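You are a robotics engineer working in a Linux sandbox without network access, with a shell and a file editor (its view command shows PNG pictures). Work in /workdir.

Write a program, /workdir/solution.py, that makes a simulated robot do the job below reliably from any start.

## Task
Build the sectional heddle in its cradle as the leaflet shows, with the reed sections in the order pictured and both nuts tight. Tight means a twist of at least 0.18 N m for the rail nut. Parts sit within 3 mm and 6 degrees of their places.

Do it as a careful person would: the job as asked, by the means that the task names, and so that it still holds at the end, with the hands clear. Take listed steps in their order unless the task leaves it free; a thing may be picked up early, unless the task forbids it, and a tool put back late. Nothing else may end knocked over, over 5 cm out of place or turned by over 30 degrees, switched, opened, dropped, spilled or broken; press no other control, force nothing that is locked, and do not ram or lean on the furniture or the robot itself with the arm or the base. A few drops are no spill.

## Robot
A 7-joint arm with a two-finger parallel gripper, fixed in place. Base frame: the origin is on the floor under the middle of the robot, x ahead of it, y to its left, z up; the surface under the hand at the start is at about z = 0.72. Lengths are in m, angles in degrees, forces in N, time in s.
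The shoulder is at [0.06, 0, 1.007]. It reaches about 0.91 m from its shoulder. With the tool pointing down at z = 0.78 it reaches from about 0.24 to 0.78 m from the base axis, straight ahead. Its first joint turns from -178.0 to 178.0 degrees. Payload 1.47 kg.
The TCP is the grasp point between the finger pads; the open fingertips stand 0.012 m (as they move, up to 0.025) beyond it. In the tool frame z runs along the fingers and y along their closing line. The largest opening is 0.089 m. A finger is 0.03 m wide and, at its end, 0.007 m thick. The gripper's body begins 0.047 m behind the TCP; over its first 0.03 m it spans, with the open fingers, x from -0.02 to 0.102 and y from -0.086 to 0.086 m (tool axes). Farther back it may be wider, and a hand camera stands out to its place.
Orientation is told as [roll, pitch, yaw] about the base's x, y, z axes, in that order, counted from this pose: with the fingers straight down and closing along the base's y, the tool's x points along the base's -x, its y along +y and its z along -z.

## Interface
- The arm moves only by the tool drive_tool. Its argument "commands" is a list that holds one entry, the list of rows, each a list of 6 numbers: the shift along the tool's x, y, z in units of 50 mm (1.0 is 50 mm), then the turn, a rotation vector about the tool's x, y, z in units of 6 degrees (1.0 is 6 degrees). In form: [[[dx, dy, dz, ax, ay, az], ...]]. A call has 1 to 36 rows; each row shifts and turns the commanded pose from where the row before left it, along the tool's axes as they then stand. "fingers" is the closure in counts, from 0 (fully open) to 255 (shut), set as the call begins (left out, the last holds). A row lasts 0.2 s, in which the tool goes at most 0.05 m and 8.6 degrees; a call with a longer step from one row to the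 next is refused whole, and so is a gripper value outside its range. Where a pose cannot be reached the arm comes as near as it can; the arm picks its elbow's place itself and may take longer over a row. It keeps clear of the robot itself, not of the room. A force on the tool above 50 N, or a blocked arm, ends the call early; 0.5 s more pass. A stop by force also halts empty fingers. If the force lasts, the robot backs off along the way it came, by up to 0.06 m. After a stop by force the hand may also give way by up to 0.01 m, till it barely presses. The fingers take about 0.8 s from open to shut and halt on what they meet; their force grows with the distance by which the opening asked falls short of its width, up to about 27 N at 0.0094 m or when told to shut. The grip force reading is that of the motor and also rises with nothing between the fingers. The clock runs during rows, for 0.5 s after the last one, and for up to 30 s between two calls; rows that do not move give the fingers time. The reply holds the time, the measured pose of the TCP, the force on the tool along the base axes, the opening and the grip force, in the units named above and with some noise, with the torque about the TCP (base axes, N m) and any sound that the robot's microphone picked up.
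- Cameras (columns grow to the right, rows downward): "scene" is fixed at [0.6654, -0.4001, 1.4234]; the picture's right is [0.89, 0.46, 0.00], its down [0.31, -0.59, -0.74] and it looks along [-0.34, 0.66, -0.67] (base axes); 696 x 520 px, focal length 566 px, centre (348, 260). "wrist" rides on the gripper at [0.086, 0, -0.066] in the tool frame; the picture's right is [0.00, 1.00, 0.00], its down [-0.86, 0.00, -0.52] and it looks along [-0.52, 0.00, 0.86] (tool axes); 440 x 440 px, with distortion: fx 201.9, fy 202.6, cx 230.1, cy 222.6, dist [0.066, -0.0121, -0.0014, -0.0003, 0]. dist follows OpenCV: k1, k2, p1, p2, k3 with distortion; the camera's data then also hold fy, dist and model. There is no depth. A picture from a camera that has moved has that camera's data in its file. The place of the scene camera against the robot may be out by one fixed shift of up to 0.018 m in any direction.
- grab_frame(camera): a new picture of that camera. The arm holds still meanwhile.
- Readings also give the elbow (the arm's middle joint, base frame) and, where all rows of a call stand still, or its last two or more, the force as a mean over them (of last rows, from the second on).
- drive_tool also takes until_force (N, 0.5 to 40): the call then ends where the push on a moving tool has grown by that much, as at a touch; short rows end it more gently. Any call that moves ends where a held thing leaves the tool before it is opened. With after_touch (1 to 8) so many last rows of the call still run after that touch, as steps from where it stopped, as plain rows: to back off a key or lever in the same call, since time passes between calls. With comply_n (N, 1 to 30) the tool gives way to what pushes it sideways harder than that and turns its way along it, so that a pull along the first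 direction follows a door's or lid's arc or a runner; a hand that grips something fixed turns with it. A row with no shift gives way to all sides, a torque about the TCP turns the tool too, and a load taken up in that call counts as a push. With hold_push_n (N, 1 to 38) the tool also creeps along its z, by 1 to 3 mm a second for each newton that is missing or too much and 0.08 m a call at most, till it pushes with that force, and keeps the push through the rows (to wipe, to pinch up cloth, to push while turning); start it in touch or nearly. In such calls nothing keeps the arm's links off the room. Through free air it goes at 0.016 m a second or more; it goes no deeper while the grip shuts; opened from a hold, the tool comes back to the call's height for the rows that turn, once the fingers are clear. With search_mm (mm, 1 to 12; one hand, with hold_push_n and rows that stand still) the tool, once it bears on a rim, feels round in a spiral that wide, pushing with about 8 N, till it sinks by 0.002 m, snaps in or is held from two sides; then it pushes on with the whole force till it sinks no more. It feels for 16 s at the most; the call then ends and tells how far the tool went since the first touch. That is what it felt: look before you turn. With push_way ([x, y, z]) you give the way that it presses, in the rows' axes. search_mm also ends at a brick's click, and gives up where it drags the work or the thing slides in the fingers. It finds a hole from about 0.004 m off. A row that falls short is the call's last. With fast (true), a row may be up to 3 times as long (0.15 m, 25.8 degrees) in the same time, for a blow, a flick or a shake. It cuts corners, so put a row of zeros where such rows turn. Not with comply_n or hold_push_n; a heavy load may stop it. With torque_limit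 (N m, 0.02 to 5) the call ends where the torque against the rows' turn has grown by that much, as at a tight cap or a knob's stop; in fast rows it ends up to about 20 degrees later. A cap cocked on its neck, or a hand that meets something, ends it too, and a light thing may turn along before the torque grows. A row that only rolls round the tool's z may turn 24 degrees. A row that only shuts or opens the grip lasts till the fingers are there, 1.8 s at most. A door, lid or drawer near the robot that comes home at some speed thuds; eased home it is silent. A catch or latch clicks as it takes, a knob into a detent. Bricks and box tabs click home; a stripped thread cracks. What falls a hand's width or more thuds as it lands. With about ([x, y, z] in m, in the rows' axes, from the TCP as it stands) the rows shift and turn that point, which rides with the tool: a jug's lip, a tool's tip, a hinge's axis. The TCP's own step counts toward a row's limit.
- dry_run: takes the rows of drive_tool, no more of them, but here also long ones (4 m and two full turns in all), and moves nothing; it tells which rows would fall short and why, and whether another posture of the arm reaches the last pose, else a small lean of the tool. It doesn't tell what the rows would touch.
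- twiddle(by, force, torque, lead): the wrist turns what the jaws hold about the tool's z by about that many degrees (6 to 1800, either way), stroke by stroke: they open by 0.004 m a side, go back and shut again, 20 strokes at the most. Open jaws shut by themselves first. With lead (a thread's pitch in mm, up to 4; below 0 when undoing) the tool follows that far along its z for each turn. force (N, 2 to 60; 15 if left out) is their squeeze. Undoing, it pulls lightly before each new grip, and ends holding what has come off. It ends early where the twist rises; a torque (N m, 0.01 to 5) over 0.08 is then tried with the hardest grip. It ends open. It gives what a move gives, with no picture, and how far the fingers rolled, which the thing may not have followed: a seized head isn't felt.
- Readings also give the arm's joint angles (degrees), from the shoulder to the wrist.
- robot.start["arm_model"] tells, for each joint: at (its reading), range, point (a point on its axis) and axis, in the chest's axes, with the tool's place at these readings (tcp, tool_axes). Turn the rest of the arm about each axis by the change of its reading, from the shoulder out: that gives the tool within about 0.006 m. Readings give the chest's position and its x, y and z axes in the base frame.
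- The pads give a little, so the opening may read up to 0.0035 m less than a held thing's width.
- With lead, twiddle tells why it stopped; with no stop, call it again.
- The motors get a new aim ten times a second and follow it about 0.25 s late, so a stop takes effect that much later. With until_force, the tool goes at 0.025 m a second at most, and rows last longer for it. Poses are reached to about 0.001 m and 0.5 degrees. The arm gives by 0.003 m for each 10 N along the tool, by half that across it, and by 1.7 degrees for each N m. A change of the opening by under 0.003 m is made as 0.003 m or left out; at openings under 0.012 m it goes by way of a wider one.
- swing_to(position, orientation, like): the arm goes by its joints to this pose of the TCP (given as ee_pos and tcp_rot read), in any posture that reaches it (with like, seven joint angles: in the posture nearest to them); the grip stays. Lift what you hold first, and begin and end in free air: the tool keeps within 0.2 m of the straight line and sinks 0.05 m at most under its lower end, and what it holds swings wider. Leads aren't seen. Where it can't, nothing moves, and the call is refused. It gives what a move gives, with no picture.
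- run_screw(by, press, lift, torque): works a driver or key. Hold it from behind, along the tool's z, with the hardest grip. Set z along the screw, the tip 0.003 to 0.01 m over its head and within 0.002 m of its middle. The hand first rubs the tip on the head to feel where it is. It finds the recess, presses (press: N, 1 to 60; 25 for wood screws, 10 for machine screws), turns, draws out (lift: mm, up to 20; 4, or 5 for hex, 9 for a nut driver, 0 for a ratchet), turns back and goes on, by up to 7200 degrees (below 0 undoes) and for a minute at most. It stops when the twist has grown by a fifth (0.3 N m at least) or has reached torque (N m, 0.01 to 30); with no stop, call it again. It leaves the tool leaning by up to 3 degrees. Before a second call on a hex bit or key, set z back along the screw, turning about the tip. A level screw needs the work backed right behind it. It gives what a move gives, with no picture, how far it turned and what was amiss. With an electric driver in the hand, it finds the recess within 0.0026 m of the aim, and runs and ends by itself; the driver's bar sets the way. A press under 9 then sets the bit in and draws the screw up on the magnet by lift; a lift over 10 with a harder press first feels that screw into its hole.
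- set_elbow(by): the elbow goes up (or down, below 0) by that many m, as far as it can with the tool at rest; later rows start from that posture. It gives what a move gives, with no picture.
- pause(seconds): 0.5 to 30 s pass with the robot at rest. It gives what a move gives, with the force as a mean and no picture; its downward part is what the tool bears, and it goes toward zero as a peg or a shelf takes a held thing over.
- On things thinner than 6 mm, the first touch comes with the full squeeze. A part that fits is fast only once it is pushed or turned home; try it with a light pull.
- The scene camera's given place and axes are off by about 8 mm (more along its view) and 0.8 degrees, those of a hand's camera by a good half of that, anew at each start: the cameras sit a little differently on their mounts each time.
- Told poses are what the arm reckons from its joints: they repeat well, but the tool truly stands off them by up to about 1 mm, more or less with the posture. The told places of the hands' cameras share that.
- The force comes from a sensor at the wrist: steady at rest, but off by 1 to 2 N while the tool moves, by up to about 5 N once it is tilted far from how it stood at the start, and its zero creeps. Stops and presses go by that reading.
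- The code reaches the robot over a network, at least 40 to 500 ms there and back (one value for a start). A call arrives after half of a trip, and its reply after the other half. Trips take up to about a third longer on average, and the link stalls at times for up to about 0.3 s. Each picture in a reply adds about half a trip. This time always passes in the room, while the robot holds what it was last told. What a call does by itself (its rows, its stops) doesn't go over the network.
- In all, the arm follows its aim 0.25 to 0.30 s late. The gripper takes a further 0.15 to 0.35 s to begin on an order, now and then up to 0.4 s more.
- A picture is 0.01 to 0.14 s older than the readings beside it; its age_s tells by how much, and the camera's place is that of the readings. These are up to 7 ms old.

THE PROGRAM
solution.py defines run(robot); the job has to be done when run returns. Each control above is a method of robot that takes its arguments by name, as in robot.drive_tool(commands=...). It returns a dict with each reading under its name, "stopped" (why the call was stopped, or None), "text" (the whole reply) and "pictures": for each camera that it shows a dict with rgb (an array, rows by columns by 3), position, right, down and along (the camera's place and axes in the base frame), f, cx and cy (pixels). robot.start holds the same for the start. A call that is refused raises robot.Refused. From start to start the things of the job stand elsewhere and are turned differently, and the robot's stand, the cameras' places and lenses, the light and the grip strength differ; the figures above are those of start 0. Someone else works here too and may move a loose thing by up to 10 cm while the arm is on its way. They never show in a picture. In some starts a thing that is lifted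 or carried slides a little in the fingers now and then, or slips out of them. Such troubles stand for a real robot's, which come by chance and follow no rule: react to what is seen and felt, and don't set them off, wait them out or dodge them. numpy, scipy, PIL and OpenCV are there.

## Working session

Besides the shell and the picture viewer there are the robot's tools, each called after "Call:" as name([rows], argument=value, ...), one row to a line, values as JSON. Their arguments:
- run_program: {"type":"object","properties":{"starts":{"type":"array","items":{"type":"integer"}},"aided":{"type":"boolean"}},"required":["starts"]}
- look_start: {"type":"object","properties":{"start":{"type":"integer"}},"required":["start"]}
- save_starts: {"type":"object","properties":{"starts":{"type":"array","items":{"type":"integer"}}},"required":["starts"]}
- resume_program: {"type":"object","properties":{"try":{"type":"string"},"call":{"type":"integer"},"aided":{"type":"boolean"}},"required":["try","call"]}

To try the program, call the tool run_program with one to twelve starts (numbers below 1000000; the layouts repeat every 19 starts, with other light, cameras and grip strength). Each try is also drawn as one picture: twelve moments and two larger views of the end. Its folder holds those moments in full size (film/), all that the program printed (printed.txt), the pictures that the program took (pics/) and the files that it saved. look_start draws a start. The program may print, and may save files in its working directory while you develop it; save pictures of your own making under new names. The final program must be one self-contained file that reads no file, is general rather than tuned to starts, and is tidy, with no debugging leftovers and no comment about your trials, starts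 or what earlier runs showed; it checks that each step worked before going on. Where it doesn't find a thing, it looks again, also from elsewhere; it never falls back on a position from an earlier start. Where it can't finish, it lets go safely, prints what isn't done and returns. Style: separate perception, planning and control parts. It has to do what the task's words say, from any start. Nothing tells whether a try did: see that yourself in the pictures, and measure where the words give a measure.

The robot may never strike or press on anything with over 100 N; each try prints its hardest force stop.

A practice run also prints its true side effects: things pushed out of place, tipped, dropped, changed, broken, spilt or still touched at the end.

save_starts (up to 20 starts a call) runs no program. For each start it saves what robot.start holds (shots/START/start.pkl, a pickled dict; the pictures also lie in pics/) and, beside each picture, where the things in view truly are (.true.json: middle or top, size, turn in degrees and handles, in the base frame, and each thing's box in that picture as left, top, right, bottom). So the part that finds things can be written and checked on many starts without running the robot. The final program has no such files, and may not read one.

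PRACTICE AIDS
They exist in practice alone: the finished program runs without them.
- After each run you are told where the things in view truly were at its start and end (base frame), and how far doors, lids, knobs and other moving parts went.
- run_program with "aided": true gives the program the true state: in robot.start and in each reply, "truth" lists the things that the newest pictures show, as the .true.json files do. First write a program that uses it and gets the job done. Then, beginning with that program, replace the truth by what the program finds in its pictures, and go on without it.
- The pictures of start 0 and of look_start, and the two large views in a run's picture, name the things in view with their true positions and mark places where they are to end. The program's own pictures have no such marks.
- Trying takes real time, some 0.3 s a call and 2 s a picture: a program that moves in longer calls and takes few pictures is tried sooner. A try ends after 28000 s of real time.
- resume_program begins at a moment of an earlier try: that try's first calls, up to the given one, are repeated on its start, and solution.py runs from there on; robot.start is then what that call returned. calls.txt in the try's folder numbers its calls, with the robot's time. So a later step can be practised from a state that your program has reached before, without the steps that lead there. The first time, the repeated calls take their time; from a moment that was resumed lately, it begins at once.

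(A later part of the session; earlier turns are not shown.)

```bash
cd /workdir; ls; wc -l src/*.py; cat src/a_head.py src/b_models.py
```

```text
dev
pics
runs
shots
solution.py
src
start0
v
  126 src/a_head.py
  239 src/b_models.py
  305 src/c_vision.py
  266 src/d_scene.py
  265 src/e_plan.py
  297 src/f_control.py
  106 src/g_job.py
 1604 total
"""Builds the sectional heddle in its cradle, following the leaflet.

The file has five parts: geometry, part models, perception, planning and control; the job itself
comes last. Lengths are in metres and poses are 4 x 4 matrices in the robot's base frame.
"""
import collections
import functools
import itertools

import cv2
import numpy as np
from scipy import fft
from scipy.optimize import least_squares
from scipy.spatial import ConvexHull, cKDTree
from scipy.spatial.transform import Rotation

MM = 0.001
DEG = np.pi / 180
inv = np.linalg.inv
norm = np.linalg.norm


# ======================================================================================
# Geometry
# ======================================================================================

def frame(axes=None, origin=(0, 0, 0)):
    pose = np.eye(4)
    if axes is not None:
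        pose[:3, :3] = axes
    pose[:3, 3] = origin
    return pose


def shift(x=0.0, y=0.0, z=0.0):
    return frame(origin=(x, y, z))


def turn(axis, angle):
    return frame(Rotation.from_euler(axis, angle).as_matrix())


def twist(vector):
    """The pose for a shift and a rotation vector."""
    return frame(Rotation.from_rotvec(vector[3:]).as_matrix(), vector[:3])


def untwist(pose):
    return np.r_[pose[:3, 3], Rotation.from_matrix(pose[:3, :3]).as_rotvec()]


def moved(pose, points):
    return np.asarray(points) @ pose[:3, :3].T + pose[:3, 3]


def unit(vectors):
    return vectors / np.maximum(norm(vectors, axis=-1, keepdims=True), 1e-12)


def wrap(angle):
    return (angle + np.pi) % (2 * np.pi) - np.pi


def heading(pose):
    return np.arctan2(pose[1, 0], pose[0, 0])


def lean(pose):
    return np.arccos(np.clip(pose[2, 2], -1, 1))


def upright(x, y, z, yaw=0.0):
    return shift(x, y, z) @ turn("z", yaw)


def levelled(pose):
    return upright(*pose[:3, 3], heading(pose))


def distance(a, b):
    return norm(a[:3, 3] - b[:3, 3])


class Solid:
    """A convex body, given by its corners."""

    def __init__(self, corners):
        self.corners = np.array(corners, float)
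        self.planes = np.unique(ConvexHull(self.corners).equations.round(7), axis=0)
        self.middle = self.corners.mean(0)
        self.radius = norm(self.corners - self.middle, axis=1).max()

    def clearance(self, points):
        return (points @ self.planes[:, :3].T + self.planes[:, 3]).max(1)

    def hides(self, points, eye, margin):
        """Which of the points the body, grown by the margin, hides from the eye."""
        start = points @ self.planes[:, :3].T + self.planes[:, 3] - margin
        slope = (eye - points) @ self.planes[:, :3].T
        crossing = -start / np.where(np.abs(slope) < 1e-12, 1e-12, slope)
        enter = np.where(slope < 0, crossing, 0).max(1)
        leave = np.where(slope >= 0, crossing, 1).min(1)
        return np.maximum(enter, 0) < np.minimum(leave, 1)

    def skin(self, spacing=5 * MM):
        """Points along all lines between the corners."""
        lines = [np.linspace(a, b, int(norm(b - a) / spacing) + 2)
                 for a, b in itertools.combinations(self.corners, 2)]
        return np.vstack(lines)

    def cloud(self, spacing=5 * MM):
        """Points all over the body's surface."""
        ranges = [np.linspace(a, b, int((b - a) / spacing) + 2) for a, b in zip(self.corners.min(0), self.corners.max(0))]
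        grid = np.stack(np.meshgrid(*ranges), -1).reshape(-1, 3)
        depth = self.clearance(grid)
        return np.vstack([grid[(depth < 1e-6) & (depth > -spacing)], self.skin(spacing)])


def block(xs, ys, zs):
    return list(itertools.product(xs, ys, zs))


def span(half, middle=0.0):
    return middle - half, middle + half


# ======================================================================================
# Part models (origin under the middle of the part, x along it, z up)
# ======================================================================================

class Shape:
    """The edges that a camera sees of a part, and the solids that it consists of."""

    def __init__(self, spacing, is_round=False):
        self.spacing, self.is_round = spacing, is_round
        self.points, self.tangents = np.zeros((0, 3)), np.zeros((0, 3))
        self.edge_ids, self.telling, self.faint = np.zeros(0, int), np.zeros(0, bool), np.zeros(0, bool)
        self.rods, self.solids = [], []

    def _add(self, points, tangents, telling, faint=False):
        self.faint = np.r_[self.faint, np.full(len(points), faint)]
        self.edge_ids = np.r_[self.edge_ids, np.full(len(points), len(self.points))]
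        self.points = np.vstack([self.points, points])
        self.tangents = np.vstack([self.tangents, np.broadcast_to(tangents, points.shape)])
        self.telling = np.r_[self.telling, np.full(len(points), telling)]

    def line(self, a, b, telling=False, faint=False):
        """A search goes by the telling edges, which are level. Faint ones only show against other things."""
        a, b = np.array(a, float), np.array(b, float)
        count = max(4, int(norm(b - a) / self.spacing))
        inset = min(0.25, 1.5 * MM / norm(b - a))
        self._add(a + np.linspace(inset, 1 - inset, count)[:, None] * (b - a), unit(b - a), telling, faint)

    def outline(self, corners, z, telling=False):
        for a, b in zip(corners, corners[1:] + corners[:1]):
            self.line((*a, z), (*b, z), telling)

    def rectangle(self, xs, ys, z, telling=False):
        self.outline([(xs[0], ys[0]), (xs[1], ys[0]), (xs[1], ys[1]), (xs[0], ys[1])], z, telling)

    def ring(self, x, radius, z, telling=False):
        angles = np.linspace(0, 2 * np.pi, max(16, int(2 * np.pi * radius / self.spacing)), False)
        cos, sin = np.cos(angles), np.sin(angles)
        self._add(np.c_[x + radius * cos, radius * sin, z + 0 * cos], np.c_[-sin, cos, 0 * cos], telling)

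    def box(self, xs, ys, zs, telling=False):
        self.rectangle(xs, ys, zs[0])
        self.rectangle(xs, ys, zs[1], telling)
        for x, y in itertools.product(xs, ys):
            self.line((x, y, zs[0]), (x, y, zs[1]))
        self.solids.append(Solid(block(xs, ys, zs)))

    def rod(self, x, radius, zs):
        self.rods.append((np.array([x, 0, zs[0]]), np.array([x, 0, zs[1]]), radius))
        angles = np.arange(12) * np.pi / 6
        self.solids.append(Solid([(x + radius * np.cos(a), radius * np.sin(a), z) for a in angles for z in zs]))

    def edges_from(self, eye):
        """Points, tangents and edge numbers, with the outlines that the rods have from the eye."""
        shown = ~self.faint
        for point, index in zip(self.points[self.faint], np.flatnonzero(self.faint)):
            behind = point + np.outer([0.3 * MM, 0.1], unit(point - eye))
            shown[index] = not any(solid.hides(behind[:1], behind[1], 0)[0] for solid in self.solids)
        points, tangents, ids = [self.points[shown]], [self.tangents[shown]], [self.edge_ids[shown]]
        for a, b, radius in self.rods:
            axis = unit(b - a)
            out = eye - a - (eye - a) @ axis * axis
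            if norm(out) < 2 * radius:
                continue
            cos = radius / norm(out)
            spine = a + np.linspace(0.08, 0.92, max(3, int(norm(b - a) / self.spacing)))[:, None] * (b - a)
            for side in (-1, 1):
                points.append(spine + radius * (cos * unit(out) + side * np.sqrt(1 - cos ** 2) * np.cross(axis, unit(out))))
                tangents.append(np.broadcast_to(axis, spine.shape))
                ids.append(np.full(len(spine), -len(ids)))
        return np.vstack(points), np.vstack(tangents), np.concatenate(ids)

    def cloud(self):
        return np.vstack([solid.cloud() for solid in self.solids])


CRADLE_FLOOR, CRADLE_WALL = 8 * MM, 13 * MM
RAIL_LENGTH, RAIL_WIDTH, STUDDED_HEIGHT, GROOVED_HEIGHT = 340 * MM, 26 * MM, 26 * MM, 22 * MM
STUD_X, STUD_TOP = 154 * MM, 139 * MM
POCKET_XS = (np.arange(6) - 2.5) * 46 * MM
REED_WIDTH, REED_THICKNESS, REED_HEIGHT, TENON = 44 * MM, 8 * MM, 104 * MM, 15 * MM
POST_RADIUS, POST_HEIGHT, PEG_HEIGHT = 9 * MM, 78 * MM, 24 * MM
NUT_RADIUS, NUT_HEIGHT, NUT_BOSS = 13 * MM, 12 * MM, 3 * MM
RACK_HEIGHT, SLOT_FLOOR = 18 * MM, 3 * MM
SLOT_YS = (np.arange(4) - 1.5) * 75 * MM
LEAFLET_LEAN = 30 * DEG


def cradle_shape():
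    shape = Shape(4 * MM)
    shape.box(span(182 * MM), span(35 * MM), (0, CRADLE_FLOOR), telling=True)
    zs = CRADLE_FLOOR, CRADLE_FLOOR + CRADLE_WALL
    tip, inner, outer, gap, side = np.array([141, 170.5, 180.6, 13.5, 23.7]) * MM
    for s in (-1, 1):
        corners = [(s * tip, gap), (s * inner, gap), (s * inner, -gap), (s * tip, -gap),
                   (s * tip, -side), (s * outer, -side), (s * outer, side), (s * tip, side)]
        shape.outline(corners, zs[0])
        shape.outline(corners, zs[1], telling=True)
        shape.solids += [Solid(block((s * inner, s * outer), span(side), zs)),
                         Solid(block((s * tip, s * outer), (gap, side), zs)),
                         Solid(block((s * tip, s * outer), (-gap, -side), zs))]
    return shape


def studded_rail_shape():
    shape, chamfer = Shape(4 * MM), 4 * MM
    shape.box(span(RAIL_LENGTH / 2), span(RAIL_WIDTH / 2), (chamfer, STUDDED_HEIGHT), telling=True)
    shape.solids.append(Solid(block(span(RAIL_LENGTH / 2 - chamfer), span(RAIL_WIDTH / 2 - chamfer), (0, chamfer))))
    for x in span(STUD_X):
        shape.rod(x, 2.9 * MM, (STUDDED_HEIGHT, STUD_TOP))
    for x in POCKET_XS:
        shape.rectangle(span(18.35 * MM, x), span(4.3 * MM), STUDDED_HEIGHT, telling=True)
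    return shape


def grooved_rail_shape():
    shape = Shape(4 * MM)
    shape.box(span(RAIL_LENGTH / 2), span(RAIL_WIDTH / 2), (0, GROOVED_HEIGHT), telling=True)
    for x in span(STUD_X):
        shape.ring(x, 3.4 * MM, GROOVED_HEIGHT, telling=True)
    return shape


def reed_shape():
    shape = Shape(2.5 * MM)
    xs, ys, ridge, tenon = span(REED_WIDTH / 2), span(REED_THICKNESS / 2), span(1.5 * MM), span(18 * MM)
    bar_top, head, bevel, chamfer = np.array([23, 85, 100, 2]) * MM
    for side, end in itertools.product((0, 1), (-1, 1)):
        shape.line((tenon[side], 4 * MM * end, chamfer), (tenon[side], 4 * MM * end, TENON))
        shape.line((xs[side], 4 * MM * end, TENON), (xs[side], 4 * MM * end, bar_top))
        shape.line((21 * MM * end, ys[side] / 2, bar_top), (21 * MM * end, ys[side] / 2, head))
        shape.line((xs[side], 4 * MM * end, head), (xs[side], 4 * MM * end, bevel))
        shape.line((xs[side], 2.2 * MM * end, head), (xs[side], 4 * MM * end, head))
        shape.line((xs[side], 4 * MM * end, bevel), (xs[side], ridge[1] * end, REED_HEIGHT))
    for side in (0, 1):
        for x, y, z in (tenon, ys, chamfer), (xs, ys, TENON), (xs, ys, bar_top), (xs, ys, bevel), (xs, ridge, REED_HEIGHT):
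            shape.line((x[side], y[0], z), (x[side], y[1], z), telling=z >= bevel, faint=True)
        for y, z in (ys, bar_top), (ys, head), (ys, bevel), (ridge, REED_HEIGHT):
            shape.line((xs[0], y[side], z), (xs[1], y[side], z), telling=z >= bevel)
    shape.solids = [Solid(block(tenon, ys, (chamfer, TENON)) + block(span(16.5 * MM), span(2.5 * MM), [0])),
                    Solid(block(xs, ys, (TENON, bar_top))),
                    Solid(block(span(21 * MM), span(2 * MM), (bar_top, head))),
                    Solid(block(xs, ys, (head, bevel)) + block(xs, ridge, [REED_HEIGHT]))]
    return shape


def round_shape(radius, bottom, top, face, bore):
    shape = Shape(2 * MM, is_round=True)
    shape.rod(0, radius, (bottom, top))
    shape.ring(0, radius, bottom)
    shape.ring(0, face, top, telling=True)
    shape.ring(0, bore, top, telling=True)
    return shape


def rack_shape():
    shape = Shape(5 * MM)
    shape.box(span(30 * MM), span(132.5 * MM), (0, RACK_HEIGHT), telling=True)
    return shape


def leaflet_shape():
    """The sheet, leaning back toward +y."""
    shape, rise = Shape(5 * MM), np.array([0, np.sin(LEAFLET_LEAN), np.cos(LEAFLET_LEAN)])
    for low in np.arange(0, 0.31, 0.01):
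        shape.solids.append(Solid([s * rise + (x, y, 0) for s in (low, low + 0.01)
                                   for x in span(0.225) for y in (-3 * MM, 5 * MM)]))
    return shape


CRADLE, STUDDED_RAIL, GROOVED_RAIL = cradle_shape(), studded_rail_shape(), grooved_rail_shape()
REED, RACK, LEAFLET = reed_shape(), rack_shape(), leaflet_shape()
POST = round_shape(8.6 * MM, 0, POST_HEIGHT, 8.2 * MM, 3.2 * MM)
NUT = round_shape(12.7 * MM, NUT_BOSS, NUT_HEIGHT, 12.5 * MM, 2.8 * MM)
PEG = round_shape(3 * MM, 0, PEG_HEIGHT, 3 * MM, 1 * MM)

FINGER_WIDTH, FULL_OPENING = 30 * MM, 89 * MM
TOOL_DOWN = frame(np.diag([-1.0, 1.0, -1.0]))
CAMERA_ON_TOOL = shift(0.0865, 0, -0.066) @ turn("y", -31.17 * DEG) @ turn("z", 90 * DEG)
HAND_BODY = [
    Solid(block(span(20 * MM), span(50 * MM), [-47 * MM]) + block(span(38 * MM), span(52 * MM), [-150 * MM])),
    Solid(block((-60 * MM, -30 * MM), span(18 * MM), (-122 * MM, -80 * MM))),
    Solid(block((-115 * MM, 115 * MM), span(60 * MM), (-290 * MM, -190 * MM))),
]
HAND_CAMERA = Solid(block((70 * MM, 112 * MM), span(15 * MM), (-100 * MM, -55 * MM)))


def fingertip(gap):
    """How far the fingertips stand beyond the TCP at this opening."""
    return np.sqrt((53 * MM) ** 2 - (gap / 2 - 10 * MM) ** 2) - 27.5 * MM


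def finger_solids(gap):
    tip, half, solids = fingertip(gap), gap / 2, []
    knuckle = 53 * MM + 0.39 * gap
    for s in (-1, 1):
        solids.append(Solid(block(span(FINGER_WIDTH / 2), (s * half, s * (half + 7 * MM)), (tip - 42 * MM, tip))))
        solids.append(Solid(block(span(10 * MM), (s * half, s * (half + 14 * MM)), (tip - 50 * MM, tip - 8 * MM))))
        solids.append(Solid(block(span(15 * MM), (s * half, s * (half + 16 * MM)), [tip - 36 * MM])
                            + block(span(15 * MM), [s * half / 2], [-50 * MM])
                            + block(span(8 * MM), [s * knuckle], (-36 * MM - 0.25 * gap, -75 * MM))))
    return solids


@functools.lru_cache(maxsize=None)
def hand_cloud(gap):
    return np.vstack([solid.cloud() for solid in finger_solids(gap) + [HAND_CAMERA]]
                     + [solid.cloud(8 * MM) for solid in HAND_BODY])


class Part:
    """A thing and its pose: in the base frame, or in the tool frame while it is held."""

    def __init__(self, name, shape, pose):
        self.name, self.shape, self.pose = name, shape, pose
        self.held = self.tight = False

    def pose_in(self, view):
        return view.tool @ self.pose if self.held else self.pose


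class Seat:
    """Where a part belongs: its pose on a base, and over what height the base guides it there."""

    def __init__(self, name, shape, base, on_base, guided=0.0):
        self.name, self.shape, self.base, self.on_base, self.guided = name, shape, base, on_base, guided

    @property
    def pose(self):
        return self.base.pose @ self.on_base

    def takes(self, part):
        """Whether the part sits here; a nut may still be on its way down the thread."""
        offset = inv(self.pose) @ part.pose
        height = self.guided - 3 * MM if part.shape is NUT else 3 * MM
        return (part.name == self.name and not part.held and norm(offset[:2, 3]) < 3 * MM
                and -3 * MM < offset[2, 3] < height and lean(offset) < 2.5 * DEG)
```

```bash
cd /workdir; cat src/c_vision.py
```

```text
# ======================================================================================
# Perception: pictures, edge search and edge fit
# ======================================================================================

class Camera:
    """Holds how a camera truly sits, relative to its told pose."""

    def __init__(self, on_hand):
        self.on_hand, self.error = on_hand, np.eye(4)


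class View:
    """One picture, with the poses of its camera and of the hand."""

    def __init__(self, picture, camera, gap, tool=None):
        self.rgb, self.camera = np.asarray(picture["rgb"], np.uint8), camera
        axes = np.array([picture["right"], picture["down"], picture["along"]]).T
        self.told = frame(Rotation.from_matrix(axes).as_matrix(), picture["position"])
        self.tool = self.told @ inv(CAMERA_ON_TOOL) if camera.on_hand else tool
        self.focal = np.array([picture["f"], picture.get("fy", picture["f"])])
        self.centre = np.array([picture["cx"], picture["cy"]]) - 0.5
        self.lens = np.array(picture.get("dist", np.zeros(5)), float)
        self.size = np.array(self.rgb.shape[1::-1])
        self.hand = finger_solids(gap) + (HAND_BODY[:1] if camera.on_hand else HAND_BODY + [HAND_CAMERA])
        lab = cv2.cvtColor(self.rgb.astype(np.float32) / 255, cv2.COLOR_RGB2Lab)
        self.lab = cv2.GaussianBlur(lab, (0, 0), 0.6)

    @property
    def pose(self):
        return self.told @ self.camera.error

    def pixels(self, points):
        """Where points given in the camera's own frame fall in the picture."""
        flat = np.clip(points[..., :2] / np.maximum(points[..., 2:], 1e-4), -1.45, 1.45)
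        x, y = flat[..., 0], flat[..., 1]
        k1, k2, p1, p2, k3 = self.lens.tolist()
        r2 = x * x + y * y
        gain = 1 + r2 * (k1 + r2 * (k2 + r2 * k3))
        bent = np.stack([x * gain + 2 * p1 * x * y + p2 * (r2 + 2 * x * x),
                         y * gain + 2 * p2 * x * y + p1 * (r2 + 2 * y * y)], -1)
        return bent * self.focal + self.centre

    def project(self, points):
        return self.pixels(moved(inv(self.pose), points))

    def rays(self, pixels):
        matrix = np.array([[self.focal[0], 0, self.centre[0]], [0, self.focal[1], self.centre[1]], [0, 0, 1]])
        flat = cv2.undistortPointsIter(np.array(pixels, float)[:, None], matrix, self.lens, None, None, (3, 20, 1e-9))
        return unit(np.c_[flat[:, 0], np.ones(len(flat))])

    def inside(self, pixels, border=4):
        return ((pixels >= border) & (pixels <= self.size - 1 - border)).all(-1)

    def open_area(self):
        """A picture that is 1 where the hand does not block the view."""
        mask = np.ones(self.rgb.shape[:2], np.uint8)
        for solid in self.hand:
            points = moved(inv(self.pose) @ self.tool, solid.skin(15 * MM))
            points = points[points[:, 2] > 5 * MM]
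            if len(points) > 2:
                cv2.fillConvexPoly(mask, cv2.convexHull(self.pixels(points).round().astype(np.int32)), 0)
        return cv2.erode(mask, np.ones((9, 9), np.uint8))

    def hidden(self, points, parts, own=None):
        """Which of the points (base frame) lie behind the hand or one of the parts."""
        bodies = [(self.tool, self.hand, 0.7 * MM)]
        bodies += [(part.pose_in(self), part.shape.solids, -0.1 * MM if part is own else 0.5 * MM) for part in parts]
        hidden = np.zeros(len(points), bool)
        for pose, solids, margin in bodies:
            local, eye = moved(inv(pose), points), moved(inv(pose), self.pose[:3, 3])
            sight = unit(local - eye)
            for solid in solids:
                reach = solid.middle - eye
                near = ~hidden & (reach @ reach - (sight @ reach) ** 2 < (solid.radius + 2 * MM) ** 2)
                if near.any():
                    hidden[near] = solid.hides(local[near], eye, margin)
        return hidden


def sample(image, pixels):
    pixels = np.asarray(pixels, np.float32)
    return cv2.remap(image, pixels[..., 0], pixels[..., 1], cv2.INTER_LINEAR, borderMode=cv2.BORDER_REPLICATE)


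def edge_field(lab, floor):
    """Edge strength (0 to 1) as the size of a complex number whose angle is twice that of the edge's normal."""
    slope = cv2.Sobel(lab, cv2.CV_32F, 1, 0, scale=1 / 8) + 1j * cv2.Sobel(lab, cv2.CV_32F, 0, 1, scale=1 / 8)
    return (slope ** 2).sum(2) / ((np.abs(slope) ** 2).sum(2) + floor ** 2)


def balanced(tangents, weights):
    """Weights that add up to 1 and keep a part's long edges from drowning out its short ones."""
    ways = np.abs(tangents).argmax(1)
    weights = weights / np.sqrt(np.bincount(ways, weights)[ways] + 5)
    return weights / weights.sum()


class TableMap:
    """Edges that several views agree on, in level planes over a stretch of the table."""

    def __init__(self, views, origin, half_size, cell=2 * MM):
        self.views, self.origin, self.cell = views, origin, cell
        self.low = -np.array(half_size)
        self.xs, self.ys = np.meshgrid(*[np.arange(-half, half, cell) for half in half_size])
        self.padded = [fft.next_fast_len(n + int(0.2 / cell)) for n in self.xs.shape]
        self.masks, self.spectra = [view.open_area() for view in views], {}

    def _spectrum(self, z):
        if z not in self.spectra:
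            total, weights = 0, 0.5 if len(self.views) > 1 else 1e-3
            points = np.dstack([self.xs, self.ys, np.full(self.xs.shape, z)])
            for view, mask in zip(self.views, self.masks):
                pixels = view.pixels(moved(inv(view.pose) @ self.origin, points))
                du, dv = np.gradient(pixels, axis=1), np.gradient(pixels, axis=0)
                detail = np.abs(du[..., 0] * dv[..., 1] - du[..., 1] * dv[..., 0]) / np.maximum(
                    np.maximum(norm(du, axis=2), norm(dv, axis=2)), 1e-6)
                weight = np.minimum(detail / self.cell * 2 * MM, 1.2) ** 2 * view.inside(pixels) * sample(mask, pixels)
                total, weights = total + weight * edge_field(sample(view.lab, pixels), 2.5), weights + weight
            self.spectra[z] = fft.fft2((total / weights).astype(np.complex64), self.padded)
        return self.spectra[z]

    def search(self, shape, base=0.0, count=6):
        """The likeliest poses of a part that stands at this height over the table, the best first."""
        points, tangents = shape.points[shape.telling], shape.tangents[shape.telling]
        spots = (points[:, 0] + 1j * points[:, 1]) / self.cell
        normals = -(tangents[:, 0] + 1j * tangents[:, 1]) ** 2 * balanced(tangents, np.ones(len(points)))
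        levels = (points[:, 2] + base).round(4)
        yaws = [0.0] if shape.is_round else np.linspace(0, np.pi, int(np.pi * np.abs(spots).max() / 1.2), False)
        best, best_yaw = np.full(self.xs.shape, -1.0), np.zeros(self.xs.shape)
        for yaw in yaws:
            spin, product = np.exp(1j * yaw), 0
            for z in np.unique(levels):
                at, pattern = spots[levels == z] * spin, np.zeros(self.padded, np.complex64)
                np.add.at(pattern, (at.imag.round().astype(int), at.real.round().astype(int)),
                          normals[levels == z] * spin ** 2)
                product = product + self._spectrum(z) * np.conj(fft.fft2(pattern))
            score = fft.ifft2(product).real[:best.shape[0], :best.shape[1]]
            best_yaw[score > best] = yaw
            best = np.maximum(best, score)
        found = []
        for _ in range(count):
            i = np.unravel_index(best.argmax(), best.shape)
            found.append(self.origin @ upright(self.xs[i], self.ys[i], base, best_yaw[i]))
            best[np.hypot(self.xs - self.xs[i], self.ys - self.ys[i]) < 15 * MM] = -1
        return found


class Outline:
    """The edge points of one part that one view should show."""

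    def __init__(self, part, view, parts):
        self.part, self.view = part, view
        pose = part.pose_in(view)
        self.points, self.tangents, self.ids = part.shape.edges_from(moved(inv(pose), view.pose[:3, 3]))
        pixels, normals, gain = self.drawn()
        keep = view.inside(pixels) & (gain * part.shape.spacing > 0.5)
        keep[keep] = ~view.hidden(moved(pose, self.points[keep]), {part, *parts}, part)
        self.points, self.tangents, self.ids = self.points[keep], self.tangents[keep], self.ids[keep]
        pixels, normals = pixels[keep], normals[keep]
        self.weights = np.minimum(gain[keep] * part.shape.spacing / 3, 1)
        if len(pixels):
            i, j = cKDTree(pixels).query_pairs(5, output_type="ndarray").T
            apart = np.abs(((pixels[i] - pixels[j]) * normals[i]).sum(1))
            crowded = ((self.ids[i] != self.ids[j]) & (apart > 0.4) & (apart < 2.2)
                       & (np.abs((normals[i] * normals[j]).sum(1)) > 0.9))
            self.weights[np.unique(np.r_[i[crowded], j[crowded]])] *= 0.25

    def in_camera(self):
        return inv(self.view.pose) @ self.part.pose_in(self.view)

    def drawn(self):
        """Pixels, normals and pixels per metre along the edge."""
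        pose = self.in_camera()
        pixels = self.view.pixels(moved(pose, self.points))
        along = (self.view.pixels(moved(pose, self.points + 1e-4 * self.tangents)) - pixels) / 1e-4
        return pixels, unit(along) @ [[0, 1], [-1, 0]], norm(along, axis=1)

    def measure(self, reach):
        """For each point: how many pixels off the nearest good edge lies, and its contrast (0 for none)."""
        pixels, normals, _ = self.drawn()
        steps = np.arange(-np.ceil(4 * reach + 3), np.ceil(4 * reach + 3) + 1) / 2
        across = pixels[:, None] + steps[None, :, None] * normals[:, None]
        along = (normals @ [[0, -1], [1, 0]])[:, None]
        before, middle, after = (sample(self.view.lab, across + k * along) for k in (-1, 0, 1))
        profile = (before + middle + after) / 3
        slope = norm(profile[:, 2:] - profile[:, :-2], axis=2)
        askew = norm(after - before, axis=2)[:, 2:-2] / 2
        left, peak, right = slope[:, :-2], slope[:, 1:-1], slope[:, 2:]
        offsets = steps[2:-2] + 0.25 * (right - left) / np.maximum(2 * peak - left - right, 1e-6)
        real = (peak > left) & (peak >= right) & (peak > 1.2) & (askew < 0.7 * peak)
        merit = real * peak / (peak + 6) * np.exp(-0.5 * np.minimum((offsets / reach) ** 2, 50))
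        pick = np.arange(len(pixels)), merit.argmax(1)
        return np.where(real[pick], offsets[pick], 0), peak[pick] * real[pick]

    def slopes(self):
        """How the points move along their normals with the part's pose, and with the camera's."""
        pose = self.in_camera()
        points = moved(pose, self.points)
        pixels, normals, _ = self.drawn()
        by_camera = np.stack([((self.view.pixels(points + step) - pixels) * normals).sum(1)
                              for step in np.eye(3) * 1e-5], 1) / 1e-5
        by_part = by_camera @ pose[:3, :3]
        return np.c_[by_part, np.cross(self.points, by_part)], -np.c_[by_camera, np.cross(points, by_camera)]


def outlines(part, views, parts):
    return [outline for outline in (Outline(part, view, parts) for view in views) if len(outline.points) > 3]


def support(part, views, parts):
    """The share of a part's outline that the pictures bear out; 0 if too little of it is in sight."""
    seen = outlines(part, views, parts)
    if sum(outline.weights.sum() for outline in seen) < 10:
        return 0.0
    offsets, contrast = np.hstack([outline.measure(1.0) for outline in seen])
    weights = balanced(np.vstack([o.tangents for o in seen]), np.concatenate([o.weights for o in seen]))
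    return weights @ ((np.abs(offsets) < 1.0) & (contrast > 2))


def fit(leeway, views, parts, reaches=(3, 2, 1.5, 1, 1, 0.8), also=()):
    """Moves parts and cameras till the outlines lie on the pictures' edges.

    leeway maps each part or camera that may move to the spread allowed in its six freedoms; the parts
    in also are matched but stay put. Returns the spread that is left for each."""
    free = list(leeway)
    slot = {thing: slice(6 * k, 6 * k + 6) for k, thing in enumerate(free)}
    stiffness = np.concatenate([1 / np.square(leeway[thing]) for thing in free])
    travelled = np.zeros(6 * len(free))
    for number, reach in enumerate(reaches):
        if number % 3 == 0:
            seen = [o for part in [*free, *also] if isinstance(part, Part) for o in outlines(part, views, parts)]
        normal, pull = np.diag(stiffness), -stiffness * travelled
        for outline in seen:
            offsets, contrast = outline.measure(reach)
            weights = outline.weights * contrast / (contrast + 4) / (1 + (offsets / (0.5 * reach)) ** 2) ** 2 / 0.5 ** 2
            slopes = np.zeros((len(offsets), len(travelled)))
            for thing, slope in zip((outline.part, outline.view.camera), outline.slopes()):
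                if thing in slot:
                    slopes[:, slot[thing]] = slope
            normal += slopes.T @ (weights[:, None] * slopes)
            pull += slopes.T @ (weights * offsets)
        step = np.linalg.solve(normal, pull)
        travelled += step
        for thing in free:
            if isinstance(thing, Part):
                thing.pose = thing.pose @ twist(step[slot[thing]])
            else:
                thing.error = thing.error @ twist(step[slot[thing]])
    spread = np.sqrt(np.diag(inv(normal)))
    return {thing: spread[slot[thing]] for thing in free}


def spreads(x, y, z, roll, pitch, yaw):
    """Six spreads from millimetres and degrees."""
    return np.array([x * MM, y * MM, z * MM, roll * DEG, pitch * DEG, yaw * DEG])


CAMERA_LEEWAY = spreads(10, 10, 20, 1, 1, 1)


def match_features(views):
    """For pairs of views: the two views and the rays, in each camera's frame, to features that both show."""
    sift, matcher, features = cv2.SIFT_create(contrastThreshold=0.02), cv2.BFMatcher(), []
    for view in views:
        keys, codes = sift.detectAndCompute(cv2.cvtColor(view.rgb, cv2.COLOR_RGB2GRAY),
                                            cv2.erode(view.open_area(), np.ones((31, 31), np.uint8)))
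        if len(keys) > 10:
            features.append((view, view.rays(np.array([key.pt for key in keys]) - 0.25), codes))
    matches = []
    for (a, rays_a, codes_a), (b, rays_b, codes_b) in itertools.combinations(features, 2):
        good = [m for m, rival in matcher.knnMatch(codes_a, codes_b, k=2) if m.distance < 0.75 * rival.distance]
        if good and distance(a.told, b.told) > 30 * MM:
            matches.append((a, b, rays_a[[m.queryIdx for m in good]], rays_b[[m.trainIdx for m in good]]))
    return matches


def calibrate(camera, matches):
    """Finds how the hand's camera sits from how features move between views."""
    def misses(vector):
        error, rows = twist(vector), [vector / CAMERA_LEEWAY * 0.3]
        for a, b, rays_a, rays_b in matches:
            motion = inv(a.told @ error) @ b.told @ error
            turned, base = rays_b @ motion[:3, :3].T, unit(motion[:3, 3])
            plane_a, plane_b = np.cross(base, rays_a), np.cross(base, turned)
            rows.append(a.focal[0] * (plane_a * turned).sum(1) / np.sqrt((plane_a ** 2 + plane_b ** 2).sum(1)))
        return np.concatenate(rows)

    vector = np.zeros(6)
    for scale in (3, 1, 0.4):
        vector = least_squares(misses, vector, loss="cauchy", f_scale=scale, x_scale=0.01).x
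    camera.error = twist(vector)


def triangulate(matches):
    """The places (base frame) of the matched features whose rays meet."""
    points = [np.zeros((0, 3))]
    for a, b, rays_a, rays_b in matches:
        rays_a, rays_b = rays_a @ a.pose[:3, :3].T, rays_b @ b.pose[:3, :3].T
        base, normals = (b.pose - a.pose)[:3, 3], np.cross(rays_a, rays_b)
        ranges = (np.cross(base, rays_b) * normals).sum(1) / np.maximum((normals ** 2).sum(1), 1e-9)
        good = (norm(normals, axis=1) > 0.12) & (np.abs(unit(normals) @ base) < 1.5 * MM) & (ranges > 0)
        points.append((a.pose[:3, 3] + ranges[:, None] * rays_a)[good])
    return np.vstack(points)
```

```bash
cd /workdir; cat src/d_scene.py
```

```text
# ======================================================================================
# Perception: finding and following the things on the table
# ======================================================================================

TABLE_HEIGHT = 0.72
ON_TABLE = spreads(3, 3, 0.7, 0.1, 0.1, 3)
AT_KNOWN_HEIGHT = spreads(3, 3, 0.05, 0.05, 0.05, 3)
NEARLY_KNOWN = spreads(1, 1, 0.02, 0.02, 0.02, 0.4)
IN_FINGERS = spreads(0.3, 1, 0.05, 0.8, 0.15, 0.15)
ON_THREAD = spreads(1, 1, 3, 0.3, 0.3, 0.1)
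SEATED = spreads(1, 1, 0.3, 1, 0.5, 0.5)
BORNE_OUT = 0.45
STOCK = {CRADLE: ("cradle", 1), STUDDED_RAIL: ("studded rail", 1), GROOVED_RAIL: ("grooved rail", 1),
         REED: ("reed", 8), RACK: ("rack", 2), POST: ("post", 2), NUT: ("nut", 2)}
LEAFLET_ORDER = ("blue", "white", "yellow", "yellow", "white", "blue")
U = spreads(1, 1, 1, 1, 1, 1)  # DEV


def colours_at(views, points, parts=(), own=None):
    """The Lab colours of these points (base frame) in all views that show them."""
    colours = [np.zeros((0, 3))]
    for view in views:
        pixels = view.project(points)
        colours.append(sample(view.lab, pixels[None])[0][view.inside(pixels) & ~view.hidden(points, parts, own)])
    return np.vstack(colours)


def reed_colour(reed, views, parts):
    """Goes by the most vivid samples of head and foot, as glare and shade both wash colours out."""
    xs, ys = np.linspace(-16, 16, 7) * MM, span(REED_THICKNESS / 2)
    spots = block(xs, ys, np.array([19.5, 90, 95]) * MM) + block(span(REED_WIDTH / 2), [0], np.array([89, 92, 95]) * MM)
    colours = colours_at(views, moved(reed.pose, spots + block(xs, [0], [REED_HEIGHT])), [reed, *parts], reed)
    if len(colours) < 6:
        return None
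    vividness = norm(colours[:, 1:] - (3, 10), axis=1)
    light, red, yellow = np.median(colours[vividness >= np.quantile(vividness, 0.6)], axis=0)
    reed.lab = light, red, yellow  # DEV
    if yellow < -8:
        return "blue"
    if yellow - red > 23:
        return "yellow"
    return "red" if red > 0.42 * light else "white"


def looks_like_cradle(pose, views):
    """The cradle is a slate-blue strip with wood on both sides."""
    xs = np.linspace(-0.12, 0.12, 25)
    strips = [colours_at(views, moved(pose, np.c_[xs, y + 0 * xs, 0 * xs]))[:, 2] for y in (0, 0.047, -0.047)]
    if min(map(len, strips)) < 4:
        return False
    middle, left, right = map(np.median, strips)
    return middle < 10 and min(left, right) > middle + 8


def facing_robot(pose):
    """The pose or its half turn, whichever has its y axis away from the robot."""
    return pose if pose[:2, 1] @ pose[:2, 3] > 0 else pose @ turn("z", np.pi)


def spot_cradle(view):
    """The cradle's rough pose, or None."""
    table = TableMap([view], shift(0.2, 0, TABLE_HEIGHT), (0.65, 0.85), cell=3 * MM)
    for pose in table.search(CRADLE, count=25):
        if looks_like_cradle(pose, [view]):
            return facing_robot(pose)
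    return None


def overlaps(part, other):
    top = moved(inv(other.pose) @ part.pose, part.shape.points[part.shape.telling])
    return any((solid.clearance(top) < 0.9 * MM).mean() > 0.05 for solid in other.shape.solids)


def seats_in(cradle, rail=None, top_rail=None):
    """The heddle's seats in the leaflet's order. Where a rail is not yet in place, its seat stands in for it."""
    bottom = Seat("studded rail", STUDDED_RAIL, cradle, shift(z=CRADLE_FLOOR), CRADLE_WALL)
    rail, height = rail or bottom, STUDDED_HEIGHT + POST_HEIGHT
    reeds = [Seat(f"{colour} reed", REED, rail, shift(x, 0, STUDDED_HEIGHT - TENON), TENON)
             for colour, x in zip(LEAFLET_ORDER, POCKET_XS)]
    posts = [Seat("post", POST, rail, shift(x, 0, STUDDED_HEIGHT), STUD_TOP - STUDDED_HEIGHT) for x in span(STUD_X)]
    top = Seat("grooved rail", GROOVED_RAIL, rail, shift(z=height), STUD_TOP - height)
    nuts = [Seat("nut", NUT, top_rail or top, shift(x, 0, GROOVED_HEIGHT), top.guided - GROOVED_HEIGHT)
            for x in span(STUD_X)]
    return [bottom, *reeds[::-1], *posts, top, *nuts]


class Bench:
    """What is known of the things on the table."""

    def __init__(self, origin):
        self.origin, self.parts = origin, []

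    def shaped(self, shape):
        return [part for part in self.parts if part.shape is shape]

    def others(self, part):
        return [other for other in self.parts if other is not part]

    def occupant(self, seat):
        return next((part for part in self.parts if seat.takes(part)), None)

    def seats(self):
        bases = self.shaped(CRADLE)
        for shape in STUDDED_RAIL, GROOVED_RAIL:
            if bases:
                rail = self.occupant(next(seat for seat in seats_in(*bases) if seat.shape is shape))
                if rail and rail.pose[:3, 0] @ self.origin[:3, 0] < 0:
                    rail.pose = rail.pose @ turn("z", np.pi)
                bases.append(rail)
        return seats_in(*bases) if bases else []

    def loose(self, name):
        seats = self.seats()
        return [part for part in self.parts if part.name == name and not any(seat.takes(part) for seat in seats)]

    def missing(self):
        """The names of the things that the job needs and that were not found."""
        needed = ["cradle", "leaflet", "rack", "rack"] + [seat.name for seat in seats_in(None)]
        return list((collections.Counter(needed) - collections.Counter(part.name for part in self.parts)).elements())

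    def slots(self):
        return [rack.pose @ shift(0, y, SLOT_FLOOR) for rack in self.shaped(RACK) for y in SLOT_YS]

    def detect(self, shape, poses, views, leeway=ON_TABLE):
        """Adds the parts that the views truly show at the proposed poses, the surest first."""
        name, count = STOCK[shape]
        trials = [Part(name, shape, pose) for pose in poses]
        trials = [part for part in trials if not any(overlaps(part, other) for other in self.parts)]
        for part in trials:
            fit({part: leeway}, views, self.parts, reaches=(2.5, 1.5, 1))
        for share, part in sorted(((support(part, views, self.parts), part) for part in trials), key=lambda x: -x[0]):
            if share < BORNE_OUT or len(self.shaped(shape)) == count:
                break
            colour = reed_colour(part, views, self.parts) if shape is REED else ""
            if colour is not None and not any(overlaps(part, other) for other in self.parts):
                part.name = f"{colour} {name}".strip()
                part.share = share  # DEV
                self.parts.append(part)

    def lacks(self, shape):
        return len(self.shaped(shape)) < STOCK[shape][1]

    def search(self, shapes, views):
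        """Looks all over the table for upright parts of these shapes."""
        table = TableMap(views, self.origin, (0.58, 0.32))
        for shape in filter(self.lacks, shapes):
            self.detect(shape, table.search(shape, SLOT_FLOOR * (shape is REED), 4 + 2 * STOCK[shape][1] + 8 * shape.is_round), views)
        self.refine(views)

    def take_stock(self, views):
        """Drops the things that are no longer where they were, and finds those that are lacking."""
        matches = match_features(views)
        if not self.parts:
            calibrate(views[0].camera, matches)
        self.parts = [part for part in self.parts if part.shape not in STOCK or self.confirm(part, views, ON_TABLE)]
        self.search([CRADLE], views)
        for cradle in self.shaped(CRADLE):
            self.origin = cradle.pose = facing_robot(cradle.pose)
        for seat in self.seats():
            if self.lacks(seat.shape) and not self.occupant(seat) and seat.base in self.parts:
                heights = np.arange(0, seat.guided, 2 * MM) if seat.shape is NUT else [0.0]
                self.detect(seat.shape, [seat.pose @ shift(z=z) for z in heights], views)
        self.search([STUDDED_RAIL, GROOVED_RAIL], views)
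        self.search([REED, RACK, POST, NUT], views)
        self.detect(REED, self.slots(), views)
        if not self.shaped(LEAFLET):
            self.place_leaflet(triangulate(matches))

    def refine(self, views):
        leeway = {part: ON_TABLE for part in self.parts if part.shape in STOCK}
        fit({**leeway, views[0].camera: CAMERA_LEEWAY / 3}, views, self.parts)

    def place_leaflet(self, points):
        """The leaflet leans behind the cradle; its print tells how far behind."""
        for part in self.parts:
            local = moved(inv(part.pose), points)
            points = points[np.min([solid.clearance(local) for solid in part.shape.solids], axis=0) > 10 * MM]
        x, y, z = moved(inv(self.origin), points).T
        feet = (y - z * np.tan(LEAFLET_LEAN))[(np.abs(x) < 0.3) & (z > 15 * MM)]
        feet = feet[(feet > 0.06) & (feet < 0.3)]
        if len(feet) > 4:
            foot = feet[(np.abs(feet[:, None] - feet) < 4 * MM).sum(1).argmax()]
            foot = np.median(feet[np.abs(feet - foot) < 5 * MM])
            print("leaflet", foot, (np.abs(feet - foot) < 5 * MM).sum(), len(feet))  # DEV
            self.parts.append(Part("leaflet", LEAFLET, self.origin @ shift(y=foot)))

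    def shows(self, part, views):
        """Tells whether the part is about where it is thought to be."""
        trial, others = Part(part.name, part.shape, part.pose), self.others(part)
        fit({trial: SEATED}, views, others)
        print("   shows", part.name, round(support(trial, views, others), 2), untwist(inv(part.pose) @ trial.pose) / U)  # DEV
        return support(trial, views, others) >= BORNE_OUT

    def confirm(self, part, views, leeway):
        """Tells whether the part is about where it is thought to be, and if so updates its pose."""
        trial, others = Part(part.name, part.shape, part.pose), self.others(part)
        fit({trial: leeway}, views, others)
        share = support(trial, views, others)
        print("   confirm", part.name, round(share, 2), untwist(inv(part.pose) @ trial.pose) / U)  # DEV
        if share >= BORNE_OUT:
            part.pose = trial.pose
        return share >= BORNE_OUT


class Hold:
    """Follows a held part, which can slide and swivel between the pads.

    A grid of slides (swivel at the part's far end, tool x, tool z) is scored in each picture. Near the last
    slide the scores add up over the pictures, so that edges of the background lose out; a slide elsewhere
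    is believed only if it fits much better."""

    STEP = 0.75 * MM

    def __init__(self, part, grip, tool):
        offset = untwist(inv(tool) @ part.pose @ grip.tool) * (1, 0, 1, 0, 1, 0)
        self.part, self.grip, self.gripped = part, grip, twist(offset) @ inv(grip.tool)
        part.pose, part.held = self.gripped, True
        self.lever = max(30 * MM, norm(moved(self.gripped, part.shape.points) - grip.pads, axis=1).max())
        self.slides = np.moveaxis(np.mgrid[-20:21, -14:15, -4:25], 0, -1) * self.STEP
        self.belief, self.evidence, self.counted = self.around(np.zeros(3)), 1.0, np.eye(4)

    def around(self, slide):
        doubt = (((self.slides - slide) / (1 * MM, 1 * MM, 0.1 * MM)) ** 2).sum(-1)
        return np.where(doubt < 7, -0.015 * doubt, -np.inf)

    def best(self, scores):
        return self.slides[np.unravel_index(scores.argmax(), scores.shape)]

    def pose_after(self, swivel, x, z):
        pads = shift(*self.grip.pads)
        return shift(x, 0, z) @ pads @ turn("y", swivel / self.lever) @ inv(pads) @ self.gripped

    def scores(self, view, parts):
        """How well each slide of the grid puts the part's outline on the picture's edges."""
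        outline = Outline(self.part, view, parts)
        if len(outline.points) < 4:
            return np.zeros(self.belief.shape)
        in_plane = outline.slopes()[0][:, :3] @ self.part.pose[[0, 2], :3].T
        weights = outline.weights * np.minimum(norm(in_plane, axis=1) * MM, 1) ** 2
        chosen = np.searchsorted(np.cumsum(weights), (np.arange(100) + 0.5) / 100 * weights.sum())
        normals = (outline.drawn()[1][chosen] @ [1, 1j]) ** 2
        field = edge_field(view.lab, 2).astype(np.complex64)
        field, to_camera = np.dstack([field.real, field.imag]), inv(view.pose) @ view.tool
        shifts = self.slides[0, ..., 1:].reshape(-1, 1, 2) @ to_camera[:3, [0, 2]].T
        scores = []
        for swivel in self.slides[:, 0, 0, 0]:
            points = moved(to_camera @ self.pose_after(swivel, 0, 0), outline.points[chosen])
            found = sample(field, view.pixels((points + shifts).astype(np.float32)))
            scores.append(np.maximum(found[..., 0] * normals.real + found[..., 1] * normals.imag, 0).mean(1))
        self.evidence = max(self.evidence, weights.sum())
        return np.reshape(scores, self.belief.shape) * weights.sum() / self.evidence

    def update(self, view, parts):
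        scores = self.scores(view, parts)
        ways = (self.slides - self.best(self.belief)) / MM
        rivals = scores - 0.07 - norm(ways * (0.012, 0.02, 0.004), axis=-1)
        gain = rivals.max() - scores[np.isfinite(self.belief)].max()  # DEV
        if rivals.max() > scores[np.isfinite(self.belief)].max():
            self.belief = self.around(self.best(rivals)) + scores
        elif distance(view.tool, self.counted) > 10 * MM:
            self.belief, self.counted = self.belief + scores, view.tool
        self.part.pose = self.pose_after(*self.best(self.belief))
        fit({self.part: IN_FINGERS}, [view], parts, reaches=(3, 1.5, 1, 0.8))
        print("   hold", self.best(self.belief) / MM, "SLID" if gain > 0 else "", np.round([gain, scores.ravel()[self.belief.argmax()], support(self.part, [view], parts)], 2), untwist(inv(self.pose_after(*self.best(self.belief))) @ self.part.pose) / U)  # DEV
```

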